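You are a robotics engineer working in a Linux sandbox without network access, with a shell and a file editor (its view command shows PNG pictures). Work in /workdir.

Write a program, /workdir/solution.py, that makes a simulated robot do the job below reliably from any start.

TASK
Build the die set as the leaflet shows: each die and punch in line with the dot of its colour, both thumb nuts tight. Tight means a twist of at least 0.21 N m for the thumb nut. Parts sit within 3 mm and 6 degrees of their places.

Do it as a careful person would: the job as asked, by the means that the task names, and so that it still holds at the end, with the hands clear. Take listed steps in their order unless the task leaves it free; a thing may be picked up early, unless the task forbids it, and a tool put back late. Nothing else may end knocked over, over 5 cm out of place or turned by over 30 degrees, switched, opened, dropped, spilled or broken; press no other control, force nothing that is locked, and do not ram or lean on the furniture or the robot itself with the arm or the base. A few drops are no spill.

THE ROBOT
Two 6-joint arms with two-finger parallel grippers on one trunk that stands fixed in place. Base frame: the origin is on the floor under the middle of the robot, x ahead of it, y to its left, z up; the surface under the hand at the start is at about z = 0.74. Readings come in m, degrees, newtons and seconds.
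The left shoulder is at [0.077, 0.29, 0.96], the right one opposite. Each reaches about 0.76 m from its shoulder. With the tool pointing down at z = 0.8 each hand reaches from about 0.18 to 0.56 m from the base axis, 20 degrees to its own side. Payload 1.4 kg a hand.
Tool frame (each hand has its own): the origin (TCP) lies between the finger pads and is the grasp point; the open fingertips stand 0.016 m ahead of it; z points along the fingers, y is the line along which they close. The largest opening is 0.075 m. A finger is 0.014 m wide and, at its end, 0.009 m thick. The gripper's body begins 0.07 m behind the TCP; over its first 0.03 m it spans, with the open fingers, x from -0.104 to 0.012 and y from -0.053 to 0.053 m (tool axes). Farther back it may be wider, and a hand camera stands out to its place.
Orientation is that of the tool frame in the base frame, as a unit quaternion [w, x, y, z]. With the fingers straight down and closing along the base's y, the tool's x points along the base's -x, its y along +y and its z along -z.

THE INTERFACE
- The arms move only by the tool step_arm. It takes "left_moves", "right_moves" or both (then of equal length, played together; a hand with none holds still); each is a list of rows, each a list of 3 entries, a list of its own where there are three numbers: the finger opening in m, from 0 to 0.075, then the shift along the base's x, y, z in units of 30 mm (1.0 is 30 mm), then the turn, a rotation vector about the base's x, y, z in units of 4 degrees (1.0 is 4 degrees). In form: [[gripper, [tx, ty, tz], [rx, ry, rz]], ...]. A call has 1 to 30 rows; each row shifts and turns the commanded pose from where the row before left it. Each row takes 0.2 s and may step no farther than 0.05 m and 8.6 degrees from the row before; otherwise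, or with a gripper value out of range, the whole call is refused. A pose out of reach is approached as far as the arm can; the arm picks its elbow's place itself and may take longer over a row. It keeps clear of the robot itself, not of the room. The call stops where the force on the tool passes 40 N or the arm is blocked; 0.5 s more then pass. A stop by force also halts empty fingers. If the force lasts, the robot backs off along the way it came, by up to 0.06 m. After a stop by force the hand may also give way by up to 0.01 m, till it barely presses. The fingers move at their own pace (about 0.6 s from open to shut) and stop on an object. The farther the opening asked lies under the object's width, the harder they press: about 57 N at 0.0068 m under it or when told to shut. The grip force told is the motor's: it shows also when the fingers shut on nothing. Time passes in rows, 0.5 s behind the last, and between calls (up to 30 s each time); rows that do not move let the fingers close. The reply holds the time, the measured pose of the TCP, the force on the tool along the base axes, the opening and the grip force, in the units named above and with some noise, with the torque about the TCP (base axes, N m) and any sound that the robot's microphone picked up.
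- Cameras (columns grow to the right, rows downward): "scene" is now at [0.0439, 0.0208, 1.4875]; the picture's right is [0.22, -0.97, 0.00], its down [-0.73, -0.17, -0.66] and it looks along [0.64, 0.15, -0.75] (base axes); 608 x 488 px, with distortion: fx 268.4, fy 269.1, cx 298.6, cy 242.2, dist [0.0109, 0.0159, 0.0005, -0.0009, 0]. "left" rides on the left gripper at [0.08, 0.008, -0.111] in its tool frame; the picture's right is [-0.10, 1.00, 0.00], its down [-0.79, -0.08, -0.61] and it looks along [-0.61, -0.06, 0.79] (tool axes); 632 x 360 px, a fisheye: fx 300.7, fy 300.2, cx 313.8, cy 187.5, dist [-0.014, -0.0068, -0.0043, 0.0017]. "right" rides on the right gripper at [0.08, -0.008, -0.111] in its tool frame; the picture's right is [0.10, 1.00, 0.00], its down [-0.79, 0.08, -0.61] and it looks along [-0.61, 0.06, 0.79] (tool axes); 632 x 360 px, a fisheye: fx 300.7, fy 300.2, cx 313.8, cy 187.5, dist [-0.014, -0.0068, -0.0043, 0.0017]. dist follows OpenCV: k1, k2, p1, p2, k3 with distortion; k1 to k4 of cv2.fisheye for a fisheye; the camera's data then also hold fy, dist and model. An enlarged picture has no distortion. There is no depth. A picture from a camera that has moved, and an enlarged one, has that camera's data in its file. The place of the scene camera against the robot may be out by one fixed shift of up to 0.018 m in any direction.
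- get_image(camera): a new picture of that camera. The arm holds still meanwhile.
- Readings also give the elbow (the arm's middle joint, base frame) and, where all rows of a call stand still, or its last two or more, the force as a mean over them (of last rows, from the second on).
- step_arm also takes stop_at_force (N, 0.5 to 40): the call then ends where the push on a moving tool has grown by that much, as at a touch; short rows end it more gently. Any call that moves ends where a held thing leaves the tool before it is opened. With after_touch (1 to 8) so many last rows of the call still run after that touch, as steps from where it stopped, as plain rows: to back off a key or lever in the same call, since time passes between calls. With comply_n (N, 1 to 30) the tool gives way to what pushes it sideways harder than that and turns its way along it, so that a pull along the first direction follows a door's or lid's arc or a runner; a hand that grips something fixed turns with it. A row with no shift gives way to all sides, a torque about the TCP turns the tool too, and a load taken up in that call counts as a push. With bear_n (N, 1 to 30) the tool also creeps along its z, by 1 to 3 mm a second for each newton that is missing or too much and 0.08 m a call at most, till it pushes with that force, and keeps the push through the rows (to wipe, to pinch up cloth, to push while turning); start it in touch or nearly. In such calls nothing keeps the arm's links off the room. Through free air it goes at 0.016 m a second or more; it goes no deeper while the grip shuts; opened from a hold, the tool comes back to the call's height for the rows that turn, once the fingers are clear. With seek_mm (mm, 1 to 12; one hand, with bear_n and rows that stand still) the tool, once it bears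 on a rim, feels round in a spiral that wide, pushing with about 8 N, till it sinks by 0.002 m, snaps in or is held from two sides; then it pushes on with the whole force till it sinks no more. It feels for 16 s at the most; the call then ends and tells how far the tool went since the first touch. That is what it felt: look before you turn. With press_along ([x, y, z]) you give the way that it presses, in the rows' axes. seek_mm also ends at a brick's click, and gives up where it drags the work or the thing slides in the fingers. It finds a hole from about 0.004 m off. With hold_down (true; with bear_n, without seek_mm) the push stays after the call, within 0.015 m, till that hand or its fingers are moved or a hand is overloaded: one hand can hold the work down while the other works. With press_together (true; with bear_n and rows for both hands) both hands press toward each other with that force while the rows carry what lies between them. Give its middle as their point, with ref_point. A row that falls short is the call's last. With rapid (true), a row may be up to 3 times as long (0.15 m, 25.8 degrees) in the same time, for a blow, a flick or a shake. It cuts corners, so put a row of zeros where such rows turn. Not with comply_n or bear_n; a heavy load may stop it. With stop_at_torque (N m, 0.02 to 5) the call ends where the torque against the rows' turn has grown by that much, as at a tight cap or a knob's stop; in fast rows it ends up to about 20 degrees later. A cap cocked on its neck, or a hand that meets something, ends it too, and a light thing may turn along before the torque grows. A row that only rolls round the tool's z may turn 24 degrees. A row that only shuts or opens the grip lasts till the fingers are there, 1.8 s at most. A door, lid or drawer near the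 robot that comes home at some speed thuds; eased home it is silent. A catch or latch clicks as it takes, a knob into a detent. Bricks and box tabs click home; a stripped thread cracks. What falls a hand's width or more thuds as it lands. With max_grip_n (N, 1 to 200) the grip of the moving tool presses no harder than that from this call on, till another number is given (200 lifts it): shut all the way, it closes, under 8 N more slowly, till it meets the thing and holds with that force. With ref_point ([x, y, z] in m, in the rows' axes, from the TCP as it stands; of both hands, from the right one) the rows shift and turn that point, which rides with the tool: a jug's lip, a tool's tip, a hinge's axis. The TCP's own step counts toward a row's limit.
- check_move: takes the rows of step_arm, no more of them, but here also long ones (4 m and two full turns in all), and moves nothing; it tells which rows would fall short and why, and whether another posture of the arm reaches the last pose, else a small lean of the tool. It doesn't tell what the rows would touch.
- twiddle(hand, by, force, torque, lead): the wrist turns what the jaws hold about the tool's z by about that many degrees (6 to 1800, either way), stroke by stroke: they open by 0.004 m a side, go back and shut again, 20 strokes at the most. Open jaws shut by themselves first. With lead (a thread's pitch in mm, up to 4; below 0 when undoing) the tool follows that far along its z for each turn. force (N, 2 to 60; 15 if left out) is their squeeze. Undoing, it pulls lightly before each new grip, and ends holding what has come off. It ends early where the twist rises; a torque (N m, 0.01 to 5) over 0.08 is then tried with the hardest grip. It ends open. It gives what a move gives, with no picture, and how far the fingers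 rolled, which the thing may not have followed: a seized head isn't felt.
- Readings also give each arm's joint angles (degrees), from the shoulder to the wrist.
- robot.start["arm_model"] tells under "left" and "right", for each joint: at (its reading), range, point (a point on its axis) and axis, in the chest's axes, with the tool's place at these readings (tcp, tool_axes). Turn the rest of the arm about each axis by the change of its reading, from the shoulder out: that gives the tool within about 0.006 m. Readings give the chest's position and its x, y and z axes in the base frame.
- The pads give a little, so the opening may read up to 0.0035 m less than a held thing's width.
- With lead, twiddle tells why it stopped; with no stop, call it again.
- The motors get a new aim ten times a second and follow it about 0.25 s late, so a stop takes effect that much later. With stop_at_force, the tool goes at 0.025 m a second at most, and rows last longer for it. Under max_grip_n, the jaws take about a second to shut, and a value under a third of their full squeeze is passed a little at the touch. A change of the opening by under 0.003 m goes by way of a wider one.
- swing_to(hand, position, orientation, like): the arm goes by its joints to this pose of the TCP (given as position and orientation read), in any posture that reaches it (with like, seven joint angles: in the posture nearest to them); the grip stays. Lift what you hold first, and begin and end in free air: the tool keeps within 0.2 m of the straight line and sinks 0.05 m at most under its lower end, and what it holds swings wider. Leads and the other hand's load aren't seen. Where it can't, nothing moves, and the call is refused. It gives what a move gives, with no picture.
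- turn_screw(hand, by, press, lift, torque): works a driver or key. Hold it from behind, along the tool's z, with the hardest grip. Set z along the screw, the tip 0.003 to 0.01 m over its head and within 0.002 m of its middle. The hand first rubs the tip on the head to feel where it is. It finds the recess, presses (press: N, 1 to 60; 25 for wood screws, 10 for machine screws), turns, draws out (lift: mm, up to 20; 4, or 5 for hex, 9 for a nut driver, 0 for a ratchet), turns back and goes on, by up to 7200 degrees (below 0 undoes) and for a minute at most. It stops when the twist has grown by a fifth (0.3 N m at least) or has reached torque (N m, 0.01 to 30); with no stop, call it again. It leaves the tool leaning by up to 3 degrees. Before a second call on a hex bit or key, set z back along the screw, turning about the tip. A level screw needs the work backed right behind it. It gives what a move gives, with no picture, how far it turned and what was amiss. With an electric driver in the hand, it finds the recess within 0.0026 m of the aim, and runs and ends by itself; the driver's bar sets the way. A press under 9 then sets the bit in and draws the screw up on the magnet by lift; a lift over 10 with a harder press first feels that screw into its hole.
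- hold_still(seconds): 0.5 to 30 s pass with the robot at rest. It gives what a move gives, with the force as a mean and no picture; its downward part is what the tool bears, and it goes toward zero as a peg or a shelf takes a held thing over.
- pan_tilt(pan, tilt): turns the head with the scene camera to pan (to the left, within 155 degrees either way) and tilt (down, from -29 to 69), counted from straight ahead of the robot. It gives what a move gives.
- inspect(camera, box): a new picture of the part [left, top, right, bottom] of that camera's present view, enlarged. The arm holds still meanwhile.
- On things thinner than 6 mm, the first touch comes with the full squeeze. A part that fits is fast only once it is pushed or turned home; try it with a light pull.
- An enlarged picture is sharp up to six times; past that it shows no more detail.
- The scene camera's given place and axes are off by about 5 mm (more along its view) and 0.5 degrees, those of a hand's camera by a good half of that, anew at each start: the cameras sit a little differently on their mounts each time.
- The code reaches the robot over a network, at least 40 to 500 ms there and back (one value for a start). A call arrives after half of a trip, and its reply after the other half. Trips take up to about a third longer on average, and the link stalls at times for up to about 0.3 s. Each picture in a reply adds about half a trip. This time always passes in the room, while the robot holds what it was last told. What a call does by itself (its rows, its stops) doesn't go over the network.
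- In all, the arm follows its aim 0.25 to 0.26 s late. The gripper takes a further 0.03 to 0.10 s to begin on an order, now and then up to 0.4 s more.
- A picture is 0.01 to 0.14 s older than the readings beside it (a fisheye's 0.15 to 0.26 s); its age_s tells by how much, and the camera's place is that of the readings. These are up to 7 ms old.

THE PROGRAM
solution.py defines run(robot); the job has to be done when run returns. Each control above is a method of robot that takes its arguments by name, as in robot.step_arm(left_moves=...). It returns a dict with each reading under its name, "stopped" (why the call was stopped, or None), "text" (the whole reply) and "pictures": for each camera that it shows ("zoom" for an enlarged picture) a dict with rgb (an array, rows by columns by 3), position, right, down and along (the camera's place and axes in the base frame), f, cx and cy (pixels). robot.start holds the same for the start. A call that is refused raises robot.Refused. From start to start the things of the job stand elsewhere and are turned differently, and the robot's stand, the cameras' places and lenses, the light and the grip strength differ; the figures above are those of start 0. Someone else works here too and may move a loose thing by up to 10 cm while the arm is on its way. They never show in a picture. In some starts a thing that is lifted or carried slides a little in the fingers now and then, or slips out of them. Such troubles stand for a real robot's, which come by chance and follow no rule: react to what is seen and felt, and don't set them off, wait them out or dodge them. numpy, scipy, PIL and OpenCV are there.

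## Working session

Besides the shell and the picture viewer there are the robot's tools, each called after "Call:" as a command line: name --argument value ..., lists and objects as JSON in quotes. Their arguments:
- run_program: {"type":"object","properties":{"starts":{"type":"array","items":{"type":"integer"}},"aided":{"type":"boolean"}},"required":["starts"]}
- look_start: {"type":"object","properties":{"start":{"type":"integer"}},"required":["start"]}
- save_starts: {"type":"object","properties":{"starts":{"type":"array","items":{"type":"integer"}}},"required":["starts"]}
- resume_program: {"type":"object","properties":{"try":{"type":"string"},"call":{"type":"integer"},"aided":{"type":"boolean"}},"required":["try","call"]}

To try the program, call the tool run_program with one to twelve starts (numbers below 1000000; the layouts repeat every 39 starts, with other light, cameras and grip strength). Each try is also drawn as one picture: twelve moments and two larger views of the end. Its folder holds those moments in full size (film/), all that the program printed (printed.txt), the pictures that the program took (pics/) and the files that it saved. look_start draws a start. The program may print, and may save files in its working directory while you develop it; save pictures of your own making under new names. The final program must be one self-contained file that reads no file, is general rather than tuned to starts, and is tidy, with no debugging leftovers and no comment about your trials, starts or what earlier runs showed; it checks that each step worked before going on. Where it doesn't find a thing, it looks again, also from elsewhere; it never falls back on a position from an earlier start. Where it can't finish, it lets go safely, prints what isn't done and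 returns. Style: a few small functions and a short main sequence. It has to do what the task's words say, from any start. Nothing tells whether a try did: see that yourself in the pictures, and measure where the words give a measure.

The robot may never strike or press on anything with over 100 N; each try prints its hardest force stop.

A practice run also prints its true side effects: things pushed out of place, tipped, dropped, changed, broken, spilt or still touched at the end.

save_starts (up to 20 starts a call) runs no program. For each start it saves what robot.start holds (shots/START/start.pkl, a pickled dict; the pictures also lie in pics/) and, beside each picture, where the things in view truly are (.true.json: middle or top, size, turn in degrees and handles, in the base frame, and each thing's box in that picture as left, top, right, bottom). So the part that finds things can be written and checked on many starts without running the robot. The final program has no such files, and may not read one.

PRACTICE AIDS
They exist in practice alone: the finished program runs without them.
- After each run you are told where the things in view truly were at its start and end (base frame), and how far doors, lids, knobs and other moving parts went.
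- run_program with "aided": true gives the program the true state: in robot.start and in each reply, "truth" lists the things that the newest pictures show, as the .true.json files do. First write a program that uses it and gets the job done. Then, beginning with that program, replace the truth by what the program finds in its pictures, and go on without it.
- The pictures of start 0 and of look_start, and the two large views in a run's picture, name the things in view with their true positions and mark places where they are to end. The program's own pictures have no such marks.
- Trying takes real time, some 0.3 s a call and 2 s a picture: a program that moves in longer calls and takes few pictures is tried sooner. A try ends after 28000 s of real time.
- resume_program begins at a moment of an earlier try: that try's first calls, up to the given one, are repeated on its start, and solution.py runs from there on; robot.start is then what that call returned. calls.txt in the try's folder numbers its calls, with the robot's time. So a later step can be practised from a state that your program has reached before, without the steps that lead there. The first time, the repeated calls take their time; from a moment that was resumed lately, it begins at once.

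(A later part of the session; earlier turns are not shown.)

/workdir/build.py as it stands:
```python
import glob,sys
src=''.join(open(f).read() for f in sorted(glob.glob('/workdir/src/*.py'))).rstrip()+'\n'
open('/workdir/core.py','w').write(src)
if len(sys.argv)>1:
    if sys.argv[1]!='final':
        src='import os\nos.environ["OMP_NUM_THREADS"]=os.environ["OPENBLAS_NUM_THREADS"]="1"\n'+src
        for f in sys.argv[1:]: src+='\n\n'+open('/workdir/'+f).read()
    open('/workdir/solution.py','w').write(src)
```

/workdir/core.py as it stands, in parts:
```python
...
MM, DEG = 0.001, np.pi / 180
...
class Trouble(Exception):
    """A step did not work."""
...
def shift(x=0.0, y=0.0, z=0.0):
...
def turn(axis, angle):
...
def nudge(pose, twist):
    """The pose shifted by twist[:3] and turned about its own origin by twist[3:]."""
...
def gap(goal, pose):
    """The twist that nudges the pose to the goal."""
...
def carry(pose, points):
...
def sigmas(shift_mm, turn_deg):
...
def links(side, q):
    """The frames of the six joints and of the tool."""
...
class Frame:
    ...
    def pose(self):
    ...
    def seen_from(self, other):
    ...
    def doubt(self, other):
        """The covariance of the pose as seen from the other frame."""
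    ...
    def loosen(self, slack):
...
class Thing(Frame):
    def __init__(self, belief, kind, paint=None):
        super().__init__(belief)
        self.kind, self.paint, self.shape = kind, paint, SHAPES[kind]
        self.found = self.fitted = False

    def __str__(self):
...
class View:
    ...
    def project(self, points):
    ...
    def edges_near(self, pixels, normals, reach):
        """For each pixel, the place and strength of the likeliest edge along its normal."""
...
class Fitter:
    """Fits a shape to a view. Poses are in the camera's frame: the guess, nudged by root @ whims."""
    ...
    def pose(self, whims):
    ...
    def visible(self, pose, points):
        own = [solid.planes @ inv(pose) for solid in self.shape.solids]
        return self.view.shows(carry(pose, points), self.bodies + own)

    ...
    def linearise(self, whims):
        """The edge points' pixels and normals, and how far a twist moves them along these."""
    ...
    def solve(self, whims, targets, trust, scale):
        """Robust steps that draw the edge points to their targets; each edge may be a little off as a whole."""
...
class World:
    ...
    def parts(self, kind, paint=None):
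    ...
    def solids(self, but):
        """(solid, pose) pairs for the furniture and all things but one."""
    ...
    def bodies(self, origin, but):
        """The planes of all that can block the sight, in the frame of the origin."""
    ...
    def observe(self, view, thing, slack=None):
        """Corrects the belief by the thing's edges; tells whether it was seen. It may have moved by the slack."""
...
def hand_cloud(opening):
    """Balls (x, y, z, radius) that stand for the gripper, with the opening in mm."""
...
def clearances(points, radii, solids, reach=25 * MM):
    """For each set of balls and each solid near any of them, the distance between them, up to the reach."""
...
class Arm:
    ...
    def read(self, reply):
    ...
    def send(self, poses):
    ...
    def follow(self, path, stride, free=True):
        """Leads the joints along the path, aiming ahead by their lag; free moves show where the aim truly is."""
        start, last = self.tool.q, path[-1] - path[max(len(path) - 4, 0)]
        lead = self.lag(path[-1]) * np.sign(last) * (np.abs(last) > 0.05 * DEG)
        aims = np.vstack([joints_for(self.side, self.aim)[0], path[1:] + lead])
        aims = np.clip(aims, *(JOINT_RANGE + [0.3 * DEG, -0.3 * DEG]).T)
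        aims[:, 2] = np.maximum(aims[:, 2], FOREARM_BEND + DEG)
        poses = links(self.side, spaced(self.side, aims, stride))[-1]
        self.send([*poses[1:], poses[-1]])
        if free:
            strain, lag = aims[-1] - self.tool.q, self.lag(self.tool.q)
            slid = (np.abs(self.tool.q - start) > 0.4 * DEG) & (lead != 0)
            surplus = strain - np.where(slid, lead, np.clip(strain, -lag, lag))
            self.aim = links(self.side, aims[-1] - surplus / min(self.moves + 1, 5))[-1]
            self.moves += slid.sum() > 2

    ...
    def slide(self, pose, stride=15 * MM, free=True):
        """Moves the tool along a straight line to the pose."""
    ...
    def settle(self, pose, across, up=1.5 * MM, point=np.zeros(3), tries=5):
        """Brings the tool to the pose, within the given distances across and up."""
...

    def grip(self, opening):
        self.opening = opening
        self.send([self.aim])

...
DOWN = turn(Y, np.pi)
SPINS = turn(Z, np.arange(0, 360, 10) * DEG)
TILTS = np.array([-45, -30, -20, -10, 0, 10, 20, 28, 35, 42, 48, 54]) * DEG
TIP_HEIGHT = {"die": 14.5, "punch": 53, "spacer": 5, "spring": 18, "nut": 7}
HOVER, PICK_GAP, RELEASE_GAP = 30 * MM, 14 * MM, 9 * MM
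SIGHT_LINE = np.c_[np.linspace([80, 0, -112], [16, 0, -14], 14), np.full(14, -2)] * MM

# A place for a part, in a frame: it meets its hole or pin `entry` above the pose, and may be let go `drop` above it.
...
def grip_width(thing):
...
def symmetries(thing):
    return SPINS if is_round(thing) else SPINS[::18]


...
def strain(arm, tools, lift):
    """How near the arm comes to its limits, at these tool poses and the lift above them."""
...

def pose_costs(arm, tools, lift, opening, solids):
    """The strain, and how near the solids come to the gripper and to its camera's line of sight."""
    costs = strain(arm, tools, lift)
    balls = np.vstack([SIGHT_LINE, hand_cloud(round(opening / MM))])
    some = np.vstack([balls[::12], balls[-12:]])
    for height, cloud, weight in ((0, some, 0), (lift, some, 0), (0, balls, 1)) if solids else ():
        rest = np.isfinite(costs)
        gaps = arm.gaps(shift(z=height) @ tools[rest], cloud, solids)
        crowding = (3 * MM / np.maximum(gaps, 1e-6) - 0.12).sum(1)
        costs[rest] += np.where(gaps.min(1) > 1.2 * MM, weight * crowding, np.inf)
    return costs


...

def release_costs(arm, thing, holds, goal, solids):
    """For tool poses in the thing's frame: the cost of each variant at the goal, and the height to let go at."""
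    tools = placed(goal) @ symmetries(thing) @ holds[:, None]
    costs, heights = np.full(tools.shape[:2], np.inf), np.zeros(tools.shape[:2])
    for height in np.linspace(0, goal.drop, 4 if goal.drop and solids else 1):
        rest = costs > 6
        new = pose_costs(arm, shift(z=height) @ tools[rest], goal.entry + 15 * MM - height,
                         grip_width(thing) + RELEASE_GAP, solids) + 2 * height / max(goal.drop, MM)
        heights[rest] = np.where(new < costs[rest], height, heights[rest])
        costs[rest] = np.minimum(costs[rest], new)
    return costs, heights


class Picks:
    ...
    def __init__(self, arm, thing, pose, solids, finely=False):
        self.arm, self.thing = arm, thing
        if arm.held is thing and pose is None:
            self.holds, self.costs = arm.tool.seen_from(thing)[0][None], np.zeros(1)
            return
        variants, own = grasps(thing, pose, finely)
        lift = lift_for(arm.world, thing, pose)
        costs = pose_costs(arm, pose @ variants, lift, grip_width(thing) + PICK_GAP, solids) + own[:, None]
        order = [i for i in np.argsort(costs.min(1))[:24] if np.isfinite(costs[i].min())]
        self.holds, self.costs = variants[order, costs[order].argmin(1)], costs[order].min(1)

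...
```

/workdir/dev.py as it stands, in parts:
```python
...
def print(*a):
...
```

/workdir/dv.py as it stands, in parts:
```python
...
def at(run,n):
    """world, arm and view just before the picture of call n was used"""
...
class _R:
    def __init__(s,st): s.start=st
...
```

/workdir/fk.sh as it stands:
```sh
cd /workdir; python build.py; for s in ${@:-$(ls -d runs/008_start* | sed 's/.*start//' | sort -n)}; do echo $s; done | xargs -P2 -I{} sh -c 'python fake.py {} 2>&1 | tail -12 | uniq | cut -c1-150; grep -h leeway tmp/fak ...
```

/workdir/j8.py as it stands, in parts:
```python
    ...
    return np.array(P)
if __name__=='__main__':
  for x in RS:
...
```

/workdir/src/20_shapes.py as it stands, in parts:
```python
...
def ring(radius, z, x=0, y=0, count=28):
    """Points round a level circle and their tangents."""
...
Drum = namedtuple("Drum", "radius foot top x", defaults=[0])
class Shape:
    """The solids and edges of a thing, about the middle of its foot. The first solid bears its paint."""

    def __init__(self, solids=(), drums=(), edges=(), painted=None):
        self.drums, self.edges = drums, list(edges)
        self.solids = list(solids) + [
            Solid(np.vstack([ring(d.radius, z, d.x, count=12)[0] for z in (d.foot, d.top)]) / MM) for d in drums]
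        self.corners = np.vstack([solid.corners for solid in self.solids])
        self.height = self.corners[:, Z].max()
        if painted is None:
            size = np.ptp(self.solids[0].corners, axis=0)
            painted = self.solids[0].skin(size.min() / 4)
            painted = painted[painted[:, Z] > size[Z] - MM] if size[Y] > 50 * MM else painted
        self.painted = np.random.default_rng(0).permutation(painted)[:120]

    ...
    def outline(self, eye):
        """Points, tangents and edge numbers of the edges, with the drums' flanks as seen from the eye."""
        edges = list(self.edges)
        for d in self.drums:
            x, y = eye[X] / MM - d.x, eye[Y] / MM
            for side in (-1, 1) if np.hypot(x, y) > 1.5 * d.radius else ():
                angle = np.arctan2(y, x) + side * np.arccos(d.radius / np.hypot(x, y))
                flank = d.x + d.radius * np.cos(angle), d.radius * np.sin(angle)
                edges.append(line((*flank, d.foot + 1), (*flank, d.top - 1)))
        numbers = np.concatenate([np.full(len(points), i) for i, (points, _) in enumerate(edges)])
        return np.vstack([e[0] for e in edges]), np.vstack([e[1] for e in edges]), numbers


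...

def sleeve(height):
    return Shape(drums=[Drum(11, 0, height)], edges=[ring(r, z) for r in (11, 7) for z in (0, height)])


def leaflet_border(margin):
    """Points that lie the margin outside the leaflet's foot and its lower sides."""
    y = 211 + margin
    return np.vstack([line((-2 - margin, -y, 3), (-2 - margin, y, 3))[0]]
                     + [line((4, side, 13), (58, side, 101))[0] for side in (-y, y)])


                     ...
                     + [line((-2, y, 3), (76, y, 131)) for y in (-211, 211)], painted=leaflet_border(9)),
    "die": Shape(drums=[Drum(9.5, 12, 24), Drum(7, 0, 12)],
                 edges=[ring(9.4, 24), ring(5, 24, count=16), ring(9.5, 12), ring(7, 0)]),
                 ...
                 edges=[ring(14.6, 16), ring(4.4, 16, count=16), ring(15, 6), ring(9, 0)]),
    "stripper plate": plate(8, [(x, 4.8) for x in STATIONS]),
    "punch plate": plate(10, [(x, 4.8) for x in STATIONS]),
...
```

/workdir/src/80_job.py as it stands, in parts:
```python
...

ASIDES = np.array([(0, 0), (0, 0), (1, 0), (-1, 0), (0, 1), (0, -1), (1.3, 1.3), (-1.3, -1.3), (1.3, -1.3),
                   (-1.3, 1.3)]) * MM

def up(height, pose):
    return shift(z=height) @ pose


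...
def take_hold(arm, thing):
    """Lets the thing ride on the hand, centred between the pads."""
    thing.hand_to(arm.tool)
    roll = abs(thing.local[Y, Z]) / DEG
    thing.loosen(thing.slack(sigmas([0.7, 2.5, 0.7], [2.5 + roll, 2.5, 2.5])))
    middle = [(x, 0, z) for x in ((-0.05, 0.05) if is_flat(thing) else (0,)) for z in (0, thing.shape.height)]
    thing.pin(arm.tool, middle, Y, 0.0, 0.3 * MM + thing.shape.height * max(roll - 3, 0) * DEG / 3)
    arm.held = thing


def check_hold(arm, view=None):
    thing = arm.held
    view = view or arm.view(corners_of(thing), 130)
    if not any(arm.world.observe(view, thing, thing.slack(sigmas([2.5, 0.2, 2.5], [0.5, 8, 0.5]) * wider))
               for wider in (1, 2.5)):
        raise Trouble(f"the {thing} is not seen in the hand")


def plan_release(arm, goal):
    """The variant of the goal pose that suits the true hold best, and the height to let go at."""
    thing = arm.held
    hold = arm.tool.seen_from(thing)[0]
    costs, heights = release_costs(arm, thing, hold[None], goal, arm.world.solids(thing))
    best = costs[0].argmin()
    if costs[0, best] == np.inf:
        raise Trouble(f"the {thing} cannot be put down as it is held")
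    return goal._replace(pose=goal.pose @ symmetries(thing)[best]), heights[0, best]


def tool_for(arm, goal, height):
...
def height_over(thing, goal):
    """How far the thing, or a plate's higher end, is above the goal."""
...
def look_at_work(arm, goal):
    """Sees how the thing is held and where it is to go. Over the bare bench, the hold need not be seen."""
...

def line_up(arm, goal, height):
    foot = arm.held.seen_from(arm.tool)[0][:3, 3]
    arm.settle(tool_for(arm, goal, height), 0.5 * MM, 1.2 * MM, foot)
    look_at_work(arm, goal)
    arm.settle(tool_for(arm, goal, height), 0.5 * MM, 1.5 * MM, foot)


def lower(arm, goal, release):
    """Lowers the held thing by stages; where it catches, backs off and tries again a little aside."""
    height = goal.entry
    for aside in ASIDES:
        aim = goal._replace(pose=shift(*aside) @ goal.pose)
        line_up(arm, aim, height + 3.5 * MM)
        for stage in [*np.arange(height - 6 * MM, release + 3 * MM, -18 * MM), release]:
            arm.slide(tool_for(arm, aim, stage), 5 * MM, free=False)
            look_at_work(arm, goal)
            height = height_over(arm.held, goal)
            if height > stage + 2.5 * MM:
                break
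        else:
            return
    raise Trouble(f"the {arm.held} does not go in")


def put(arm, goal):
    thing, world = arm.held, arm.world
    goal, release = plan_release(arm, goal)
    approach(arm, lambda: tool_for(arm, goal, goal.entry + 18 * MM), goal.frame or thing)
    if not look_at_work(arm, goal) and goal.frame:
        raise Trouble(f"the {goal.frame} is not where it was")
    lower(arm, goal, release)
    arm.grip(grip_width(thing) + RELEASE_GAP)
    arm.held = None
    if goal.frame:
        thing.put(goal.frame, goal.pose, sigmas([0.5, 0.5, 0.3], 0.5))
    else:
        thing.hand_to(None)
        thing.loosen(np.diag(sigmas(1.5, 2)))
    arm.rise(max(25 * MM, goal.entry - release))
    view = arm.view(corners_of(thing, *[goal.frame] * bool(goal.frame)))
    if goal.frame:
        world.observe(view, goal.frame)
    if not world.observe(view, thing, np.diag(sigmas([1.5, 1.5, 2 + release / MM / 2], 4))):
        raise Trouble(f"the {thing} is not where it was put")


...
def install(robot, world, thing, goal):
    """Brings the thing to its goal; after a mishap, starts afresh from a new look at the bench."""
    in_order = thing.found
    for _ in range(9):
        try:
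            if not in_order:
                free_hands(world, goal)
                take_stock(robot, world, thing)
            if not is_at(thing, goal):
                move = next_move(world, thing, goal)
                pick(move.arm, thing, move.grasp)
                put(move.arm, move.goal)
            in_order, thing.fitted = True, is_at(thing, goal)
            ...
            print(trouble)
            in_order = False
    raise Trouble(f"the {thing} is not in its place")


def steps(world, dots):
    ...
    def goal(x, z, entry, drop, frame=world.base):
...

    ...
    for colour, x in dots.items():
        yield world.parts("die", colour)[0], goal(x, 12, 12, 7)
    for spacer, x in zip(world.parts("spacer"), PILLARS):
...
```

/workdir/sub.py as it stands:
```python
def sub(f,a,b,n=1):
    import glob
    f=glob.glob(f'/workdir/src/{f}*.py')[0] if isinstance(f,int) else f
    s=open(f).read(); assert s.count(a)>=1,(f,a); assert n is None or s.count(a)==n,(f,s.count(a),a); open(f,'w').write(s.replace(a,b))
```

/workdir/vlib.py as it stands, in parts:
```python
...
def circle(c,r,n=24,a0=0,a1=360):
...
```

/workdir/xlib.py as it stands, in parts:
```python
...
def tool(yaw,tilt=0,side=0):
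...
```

View /workdir/tmp/a.png

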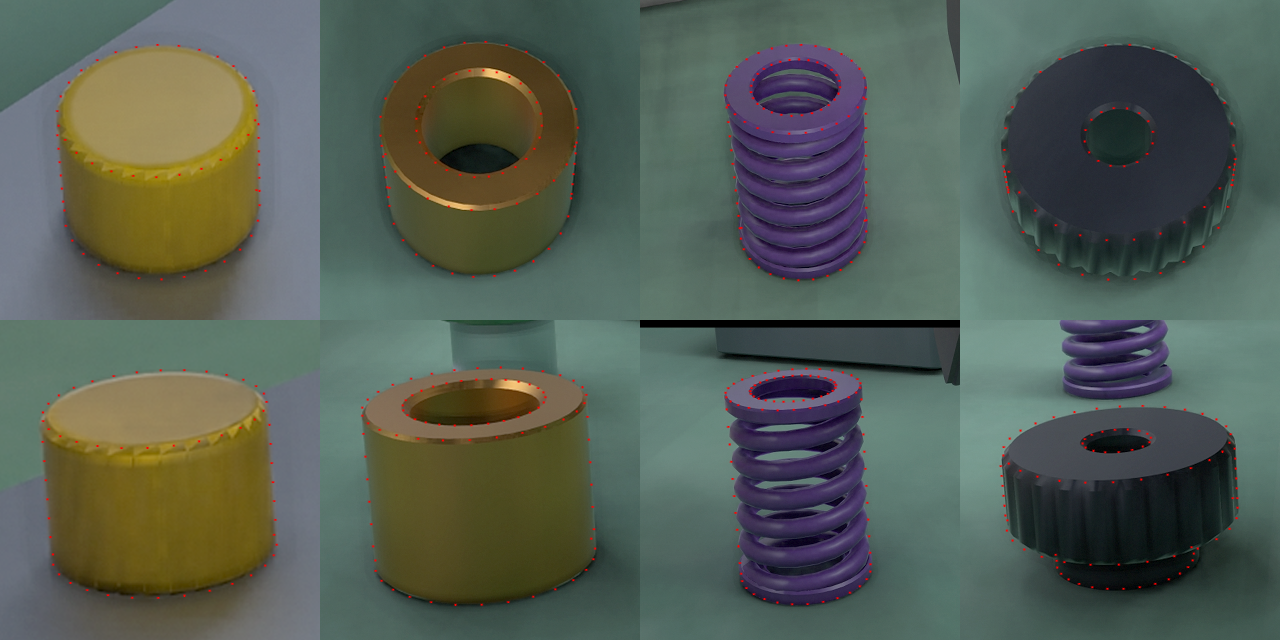

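```bash
cd /workdir && python - <<'E'
from sub import sub
sub(20,'''    def __init__(self, solids=(), drums=(), edges=(), painted=None):
        self.drums, self.edges = drums, list(edges)
''','''    def __init__(self, solids=(), drums=(), edges=(), painted=None, profiles=()):
        self.drums, self.edges, self.profiles = drums, list(edges), [np.array(profile, float) for profile in profiles]
''')
sub(20,'''        edges = list(self.edges)
        for d in self.drums:
''','''        edges = list(self.edges)
        for profile in self.profiles:
            for before, corner, after in zip(profile, profile[1:], profile[2:]):
                points, tangents = ring(*corner)
                sight = np.c_[(np.cross(tangents, [0, 0, 1]) * (eye - points)).sum(1), eye[Z] - points[:, Z]]
                shown = np.any([sight @ [-dz, dr] > 0 for dr, dz in (corner - before, after - corner)], axis=0)
                edges.append((points[shown], tangents[shown]))
        for d in self.drums:
''')
sub(20,'''    """The solids and edges of a thing, about the middle of its foot. The first solid bears its paint."""
''','''    """The solids and edges of a thing, about the middle of its foot. The first solid bears its paint.

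    A profile lists (radius, z) of a turned part, from the top outward and down; its inner corners are edges.
    """
''')
sub(40,'''        own = [solid.planes @ inv(pose) for solid in self.shape.solids]
''','''        bevels = np.array([0, 0, 0, 0.5 * MM * bool(self.shape.profiles)])
        own = [solid.planes @ inv(pose) + bevels for solid in self.shape.solids]
''')
E
python build.py; cat > bundle.py <<'E'
from dv import *
def make(kind,p):
    if kind=='die': return Shape(drums=[Drum(9.5,12,24),Drum(p['rs'],0,12)],edges=[ring(p['ri'],24,count=20)],profiles=[[(0,24),(p['rt'],24),(9.5,p['zt']),(9.5,p['zb']),(9,p['zb']-.5)],[(p['rs'],12),(p['rs'],p['zs']),(p['rf'],0),(0,0)]])
    if kind=='punch': return Shape(drums=[Drum(7.5,51,61),Drum(p['rs'],0,51)],profiles=[[(0,61),(p['rt'],61),(7.5,p['zt']),(7.5,p['zb']),(7,p['zb']-.5)],[(p['rs'],51),(p['rs'],p['zs']),(p['rf'],0),(0,0)]])
    if kind=='spacer': return Shape(drums=[Drum(11,0,16)],edges=[ring(p['ri'],16)],profiles=[[(0,16),(p['rt'],16),(11,p['zt']),(11,p['zb']),(10.5,0)]])
    if kind=='spring': return Shape(drums=[Drum(p['rs'],0,32)],edges=[ring(p['ri'],32)],profiles=[[(0,32),(p['rt'],32),(11,p['zt']),(11,p['zb']),(10.5,0)]])
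    if kind=='nut': return Shape(drums=[Drum(p['ro'],6,16),Drum(p['rs'],0,6)],edges=[ring(p['ri'],16,count=16)],profiles=[[(0,16),(14,16),(p['ro'],p['zt']),(p['ro'],p['zb']),(14,6)],[(p['rs'],6),(p['rs'],p['zs']),(8,0)]])
P0=dict(die=dict(ri=5,rt=8.8,zt=23.3,zb=12.5,rs=7,zs=1,rf=6),punch=dict(rt=6.5,zt=60,zb=51.4,rs=4,zs=1,rf=3),spacer=dict(ri=7.1,rt=10.5,zt=15.5,zb=.5),spring=dict(ri=6.9,rt=10.7,zt=31.7,zb=.3,rs=10.8),nut=dict(ri=4.7,ro=14.9,zt=15,zb=7,rs=9,zs=.5))
def gather(kind,items):
    out=[]
    for run,n in items:
        try: w,arm,v=at(run,n)
        except FileNotFoundError: continue
        t=min(w.parts(kind),key=lambda t:norm(t.pose[:3,3]+[0,0,t.shape.height]-arm.tool.pose[:3,3]))
        t.shape=make(kind,P0[kind]);g=t.seen_from(v.camera)[0];d=t.doubt(v.camera)+np.diag(sigmas(.7,.7)**2);B=w.bodies(v.camera.pose,t)
        f=Fitter(v,t.shape,t.paint,g,d,B).run()
        if f.score>.4: out.append([v,g,d,B,f.pose,f'{run}:{n}',f.score])
    return out
def bundle(kind,data,its=8):
    p=dict(P0[kind]);K=list(p)
    for it in range(its):
        H=np.eye(len(K))/.5**2;b=np.array([(P0[kind][k]-p[k])/.25 for k in K]);back=[]
        for e in data:
            v,g,d,B,T=e[:5];eye=inv(T)[:3,3];S=make(kind,p);F=Fitter(v,S,None,T,np.zeros((6,6)),B);px,n,J=F.linearise(np.zeros(6));ppm=v.focal/T[2,3]/1000
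            tg,s=v.edges_near(px,n,max(2,ppm*(.4 if it<4 else .25)));r=((tg-px)*n).sum(1);A=[]
            for k in K:
                Q=make(kind,{**p,k:p[k]+.01}).outline(eye)[0];i=norm(F.points[:,None]-Q,axis=2).argmin(1);A.append(np.clip(((v.project(carry(T,Q[i]))-px)*n).sum(1)/.01,-1.5*ppm,1.5*ppm))
            A=np.array(A).T;sg=.3+.07*ppm;W=s**2/(s**2+20)/(1+(r/sg)**2)/sg**2*.5
            Hp=J.T@(J*W[:,None])+inv(d);bp=J.T@(W*r)+inv(d)@gap(g,T);C=J.T@(A*W[:,None])
            H+=A.T@(A*W[:,None])-C.T@np.linalg.solve(Hp,C);b+=A.T@(W*r)-C.T@np.linalg.solve(Hp,bp);back.append((Hp,bp,C))
        dx=np.linalg.solve(H,b)
        for k,x in zip(K,dx): p[k]+=x
        for e,(Hp,bp,C) in zip(data,back): e[4]=nudge(e[4],np.linalg.solve(Hp,bp-C@dx))
    print(kind,len(data),{k:f'{p[k]:.2f}±{s:.2f}' for k,s in zip(K,np.sqrt(np.diag(inv(H))))})
    print('  depth shift mm',np.array([(norm(e[4][:3,3])-norm(e[1][:3,3]))/MM for e in data]).round(1))
    return p
if __name__=='__main__':
    R='023_start3'
    for kind,items in dict(die=[(R,n) for n in(162,166,170,174,178,182)]+[('022_start3',n) for n in(44,69,92,149)]+[('022_start0',n) for n in(39,73,112,140)]+[('022_start13',n) for n in(40,78,125,150)],punch=[(R,n) for n in(186,190,194,198)],spacer=[(R,n) for n in(202,206,210,214)],spring=[(R,n) for n in(218,222,226,230)],nut=[(R,n) for n in(234,238,242,246,250)]).items():
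        bundle(kind,gather(kind,items))
E
python bundle.py
```

```text
die 18 {'ri': '4.98±0.01', 'rt': '9.01±0.01', 'zt': '23.50±0.02', 'zb': '12.20±0.03', 'rs': '7.01±0.02', 'zs': '0.96±0.05', 'rf': '6.16±0.06'}
  depth shift mm [-1.7  1.2  1.2  0.2  0.  -0.4 -0.3  0.3  0.6 -0.2 -0.9  0.3  1.  -0.5 -1.  -1.4  0.5 -2. ]
punch 4 {'rt': '6.43±0.02', 'zt': '59.96±0.05', 'zb': '51.10±0.07', 'rs': '4.00±0.50', 'zs': '1.00±0.50', 'rf': '3.00±0.50'}
  depth shift mm [-0.7 -1.4  0.6  0.6]
spacer 4 {'ri': '7.09±0.02', 'rt': '10.61±0.02', 'zt': '15.58±0.04', 'zb': '0.30±0.07'}
  depth shift mm [-1.2 -0.  -0.1 -0.3]
spring 4 {'ri': '6.92±0.02', 'rt': '10.71±0.03', 'zt': '31.53±0.05', 'zb': '0.31±0.13', 'rs': '10.67±0.03'}
  depth shift mm [-1.2 -1.  -1.5 -1.1]
nut 5 {'ri': '4.88±0.02', 'ro': '14.96±0.02', 'zt': '14.95±0.04', 'zb': '6.46±0.05', 'rs': '9.40±0.08', 'zs': '0.49±0.10'}
  depth shift mm [-0.6 -0.8 -0.2 -0.5 -0.3]
```

```bash
cd /workdir && python - <<'E'
from sub import sub
s=open('src/20_shapes.py').read()
a=s.index('def sleeve(height):');b=s.index('def leaflet_border')
s=s[:a]+'''def sleeve(height, radius):
    return Shape(drums=[Drum(radius, 0, height)], edges=[ring(7, height), ring(7, 0)],
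                 profiles=[[(0, height), (10.6, height), (11, height - 0.4), (11, 0.3), (10.7, 0)]])


'''+s[b:]
a=s.index('    "die": Shape(');b=s.index('    "stripper plate"')
s=s[:a]+'''    "die": Shape(drums=[Drum(9.5, 12, 24), Drum(7, 0, 12)], edges=[ring(5, 24, count=20)],
                 profiles=[[(0, 24), (9, 24), (9.5, 23.5), (9.5, 12.2), (7, 12)], [(7, 12), (7, 1), (6.1, 0), (0, 0)]]),
    "punch": Shape(drums=[Drum(7.5, 51, 61), Drum(4, 0, 51)],
                   profiles=[[(0, 61), (6.45, 61), (7.5, 60), (7.5, 51.1), (4, 51)], [(4, 51), (4, 0), (0, 0)]]),
    "spacer": sleeve(16, 11),
    "spring": sleeve(32, 10.7),
    "nut": Shape(drums=[Drum(15, 6, 16), Drum(9.4, 0, 6)], edges=[ring(4.9, 16, count=16)],
                 profiles=[[(0, 16), (14, 16), (15, 15), (15, 6.5), (14, 6)], [(9.4, 6), (9.4, 0.5), (8.9, 0)]]),
'''+s[b:]
open('src/20_shapes.py','w').write(s)
sub(30,'''        self.found = self.fitted = False
''','''        self.found, self.fitted, self.mishaps = False, False, 0
''')
sub(60,'''        if free:
            strain, lag''','''        if free:
            if norm(gap(*links(self.side, np.array([path[-1], self.tool.q]))[-1])[:3]) > 15 * MM:
                raise Trouble(f"the {self.name} arm is held up")
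            strain, lag''')
sub(60,'''    def grip(self, opening):''','''    def stir(self, radius):
        """Leads the aim twice round a small level circle."""
        angles = np.arange(12) * 60 * DEG
        self.send([*shift(radius * np.cos(angles), radius * np.sin(angles)) @ self.aim, self.aim])

    def grip(self, opening):''')
sub(70,'''SIGHT_LINE = np.c_[np.linspace([80, 0, -112], [16, 0, -14], 14), np.full(14, -2)] * MM
''','')
sub(70,'''def pose_costs(arm, tools, lift, opening, solids):
    """The strain, and how near the solids come to the gripper and to its camera's line of sight."""
    costs = strain(arm, tools, lift)
    balls = np.vstack([SIGHT_LINE, hand_cloud(round(opening / MM))])
    some = np.vstack([balls[::12], balls[-12:]])
    for height, cloud, weight in ((0, some, 0), (lift, some, 0), (0, balls, 1)) if solids else ():
        rest = np.isfinite(costs)
        gaps = arm.gaps(shift(z=height) @ tools[rest], cloud, solids)
        crowding = (3 * MM / np.maximum(gaps, 1e-6) - 0.12).sum(1)
        costs[rest] += np.where(gaps.min(1) > 1.2 * MM, weight * crowding, np.inf)
    return costs
''','''def pose_costs(arm, tools, lift, opening, solids, margin=1.2 * MM):
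    """The strain, and how near the solids come to the gripper and to its camera's line of sight."""
    costs = strain(arm, tools, lift)
    if solids is None:
        return costs
    balls, sight = hand_cloud(round(opening / MM)), np.linspace(arm.camera.local[:3, 3], [14 * MM, 0, -6 * MM], 20)
    some = np.vstack([balls[::12], balls[-12:]])
    for height, cloud, weight in ((0, some, 0), (lift, some, 0), (0, balls, 1)):
        rest = np.isfinite(costs)
        gaps = arm.gaps(shift(z=height) @ tools[rest], cloud, solids)
        crowding = (4 * MM / np.maximum(gaps, 1e-6) - 0.16).sum(1)
        costs[rest] += np.where(gaps.min(1) > margin, weight * crowding, np.inf)
    rest = np.isfinite(costs)
    sight_gaps = clearances(carry(tools[rest], sight), np.zeros(len(sight)), solids, 6 * MM).min(1)
    costs[rest] += np.where(sight_gaps > -2 * MM, (6 - sight_gaps / MM) ** 2 / 8, np.inf)
    return costs
''')
sub(70,'''def release_costs(arm, thing, holds, goal, solids):''','''def release_costs(arm, thing, holds, goal, solids, margin=2.2 * MM):''')
sub(70,'''                         grip_width(thing) + RELEASE_GAP, solids) + 2''','''                         grip_width(thing) + RELEASE_GAP, solids, margin) + 2''')
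sub(70,'''        costs = pose_costs(arm, pose @ variants, lift, grip_width(thing) + PICK_GAP, solids) + own[:, None]
''','''        variety = np.random.default_rng(thing.mishaps).exponential(min(thing.mishaps, 3), len(own))
        costs = pose_costs(arm, pose @ variants, lift, grip_width(thing) + PICK_GAP, solids) + (own + variety)[:, None]
''')
sub(70,'SPINS = turn(Z, np.arange(0, 360, 10) * DEG)','SPINS, FLIPS = turn(Z, np.arange(0, 360, 7.5) * DEG), turn(Z, np.array([0, np.pi]))')
sub(70,'SPINS[::18]','FLIPS',2)
sub(70,'HOVER, PICK_GAP, RELEASE_GAP = 30 * MM, 14 * MM, 9 * MM','HOVER, PICK_GAP, RELEASE_GAP = 30 * MM, 12 * MM, 7 * MM')
sub(80,'''hold[None], goal, arm.world.solids(thing))''','''hold[None], goal, arm.world.solids(thing), 0.3 * MM)''')
sub(80,'''    if not any(arm.world.observe(view, thing, thing.slack(sigmas([2.5, 0.2, 2.5], [0.5, 8, 0.5]) * wider))
               for wider in (1, 2.5)):
''','''    sinking = np.r_[arm.tool.pose[Z, :3] * [2.5, 0, 2.5] * MM, 0, 0, 0]
    slack = np.c_[thing.slack(sigmas([0.7, 0.2, 0.7], [0.5, 8, 0.5]), PINCH), sinking]
    if not any(arm.world.observe(view, thing, slack * wider) for wider in (1, 3)):
''')
sub(80,'''    thing.loosen(thing.slack(sigmas([0.7, 2.5, 0.7], [2.5 + roll, 2.5, 2.5])))
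''','''    thing.loosen(thing.slack(sigmas([0.5, 2.5, 0.5], [2.5 + roll, 2, 2.5]), PINCH))
''')
s=open('src/80_job.py').read()
a=s.index('ASIDES = ');b=s.index('def up(height')
s=s[:a]+'''PINCH = np.array([0, 0, 12]) * MM
ASIDES = np.array([(0, 0), (0, 0), (1.5, 0), (-1.5, 0), (0, 1.5), (0, -1.5)]) * MM


'''+s[b:]
a=s.index('def line_up(');b=s.index('def put(')
s=s[:a]+'''def line_up(arm, goal, height):
    foot = arm.held.seen_from(arm.tool)[0][:3, 3]
    arm.settle(tool_for(arm, goal, height), 1 * MM, 1.5 * MM, foot, tries=3)
    look_at_work(arm, goal)
    arm.settle(tool_for(arm, goal, height), 0.7 * MM, 2 * MM, foot)


def work_down(arm, goal, release):
    """Lowers the held thing by stages, stirring it where it catches; returns the height at which it ends."""
    height, step, stuck = height_over(arm.held, goal), 10 * MM, 0
    while height > release + 1.5 * MM and stuck < 3:
        stage = max(release - 0.5 * MM, height - step)
        arm.slide(tool_for(arm, goal, stage), 5 * MM, free=False)
        if stuck:
            arm.stir((0.5 + 1.5 * stuck) * MM)
        look_at_work(arm, goal)
        height = height_over(arm.held, goal)
        stuck = stuck + 1 if height > stage + 2 * MM else 0
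        step = 6 * MM if stuck else 18 * MM
    return height


def lower(arm, goal, release):
    """Brings the held thing down to where it is let go; if it will not go, backs off and tries a little aside."""
    height = goal.entry
    for aside in ASIDES:
        aim = goal._replace(pose=shift(*aside) @ goal.pose)
        line_up(arm, aim, height + 4 * MM)
        height = work_down(arm, aim, release)
        if height < release + 3 * MM:
            return
    raise Trouble(f"the {arm.held} does not go in")


'''+s[b:]
s=s.replace("goal(x, 12, 12, 7)","goal(x, 12, 12, 3)")
s=s.replace('''            in_order = False
''','''            in_order, thing.mishaps = False, thing.mishaps + 1
''')
open('src/80_job.py','w').write(s)
E
rm tmp/w*.pkl; bash fk.sh
```

```text
FAIL the red die is not in its place
0 calls 209 sim 235s cpu 97s picks 10

FAIL the red die is not in its place
2 calls 229 sim 274s cpu 121s picks 11

FAIL the red die is not in its place
3 calls 210 sim 239s cpu 91s picks 10

FAIL the red die is not in its place
5 calls 232 sim 276s cpu 130s picks 11
23:14.6/-2.4 32:24.1/-2.7 
FAIL the yellow die is not in its place
7 calls 260 sim 315s cpu 113s picks 12

FAIL the yellow die is not in its place
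9 calls 235 sim 264s cpu 124s picks 11
47:0.4/1.3 
FAIL the green die is not in its place
10 calls 184 sim 205s cpu 86s picks 9

FAIL the red die is not in its place
11 calls 208 sim 246s cpu 116s picks 10

FAIL the red die is not in its place
12 calls 230 sim 268s cpu 105s picks 11

324 the silver punch plate cannot be reached
326 the silver punch plate cannot be reached
FAIL the silver punch plate is not in its place
16 calls 326 sim 423s cpu 28s picks 10
Still running in the background as job /tmp/bash_jobs.1000/86d28baed4c1 (pid 5580).
```

```bash
cd /workdir && ls && wc -l src/*
```

```text
build.py
bundle.py
c1.py
c2.py
core.py
dev.py
devlib.py
dv.py
fake.py
fk.sh
fk_hook.py
g1.py
g2.py
g3.py
j1.py
j10.py
j2.py
j3.py
j4.py
j5.py
j6.py
j7.py
j8.py
j9.py
k1.py
k2.py
kin.py
l1.py
lg.sh
mont.py
pics
resume.txt
runs
s1.py
s2.py
shots
solution.py
src
start0
sub.py
t1.py
t2.py
t3.py
t_mask.py
t_plan.py
t_survey.py
t_way.py
t_why.py
tmp
tp.sh
vlib.py
x1.py
x10.py
x11.py
x2.py
x3.py
x3h.py
x4.py
x5.py
x6.py
x7.py
x8.py
x9.py
xlib.py
  150 src/10_geometry.py
  159 src/20_shapes.py
  142 src/30_belief.py
  242 src/40_vision.py
  236 src/50_world.py
  254 src/60_arm.py
  207 src/70_plan.py
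  323 src/80_job.py
 1713 total
```

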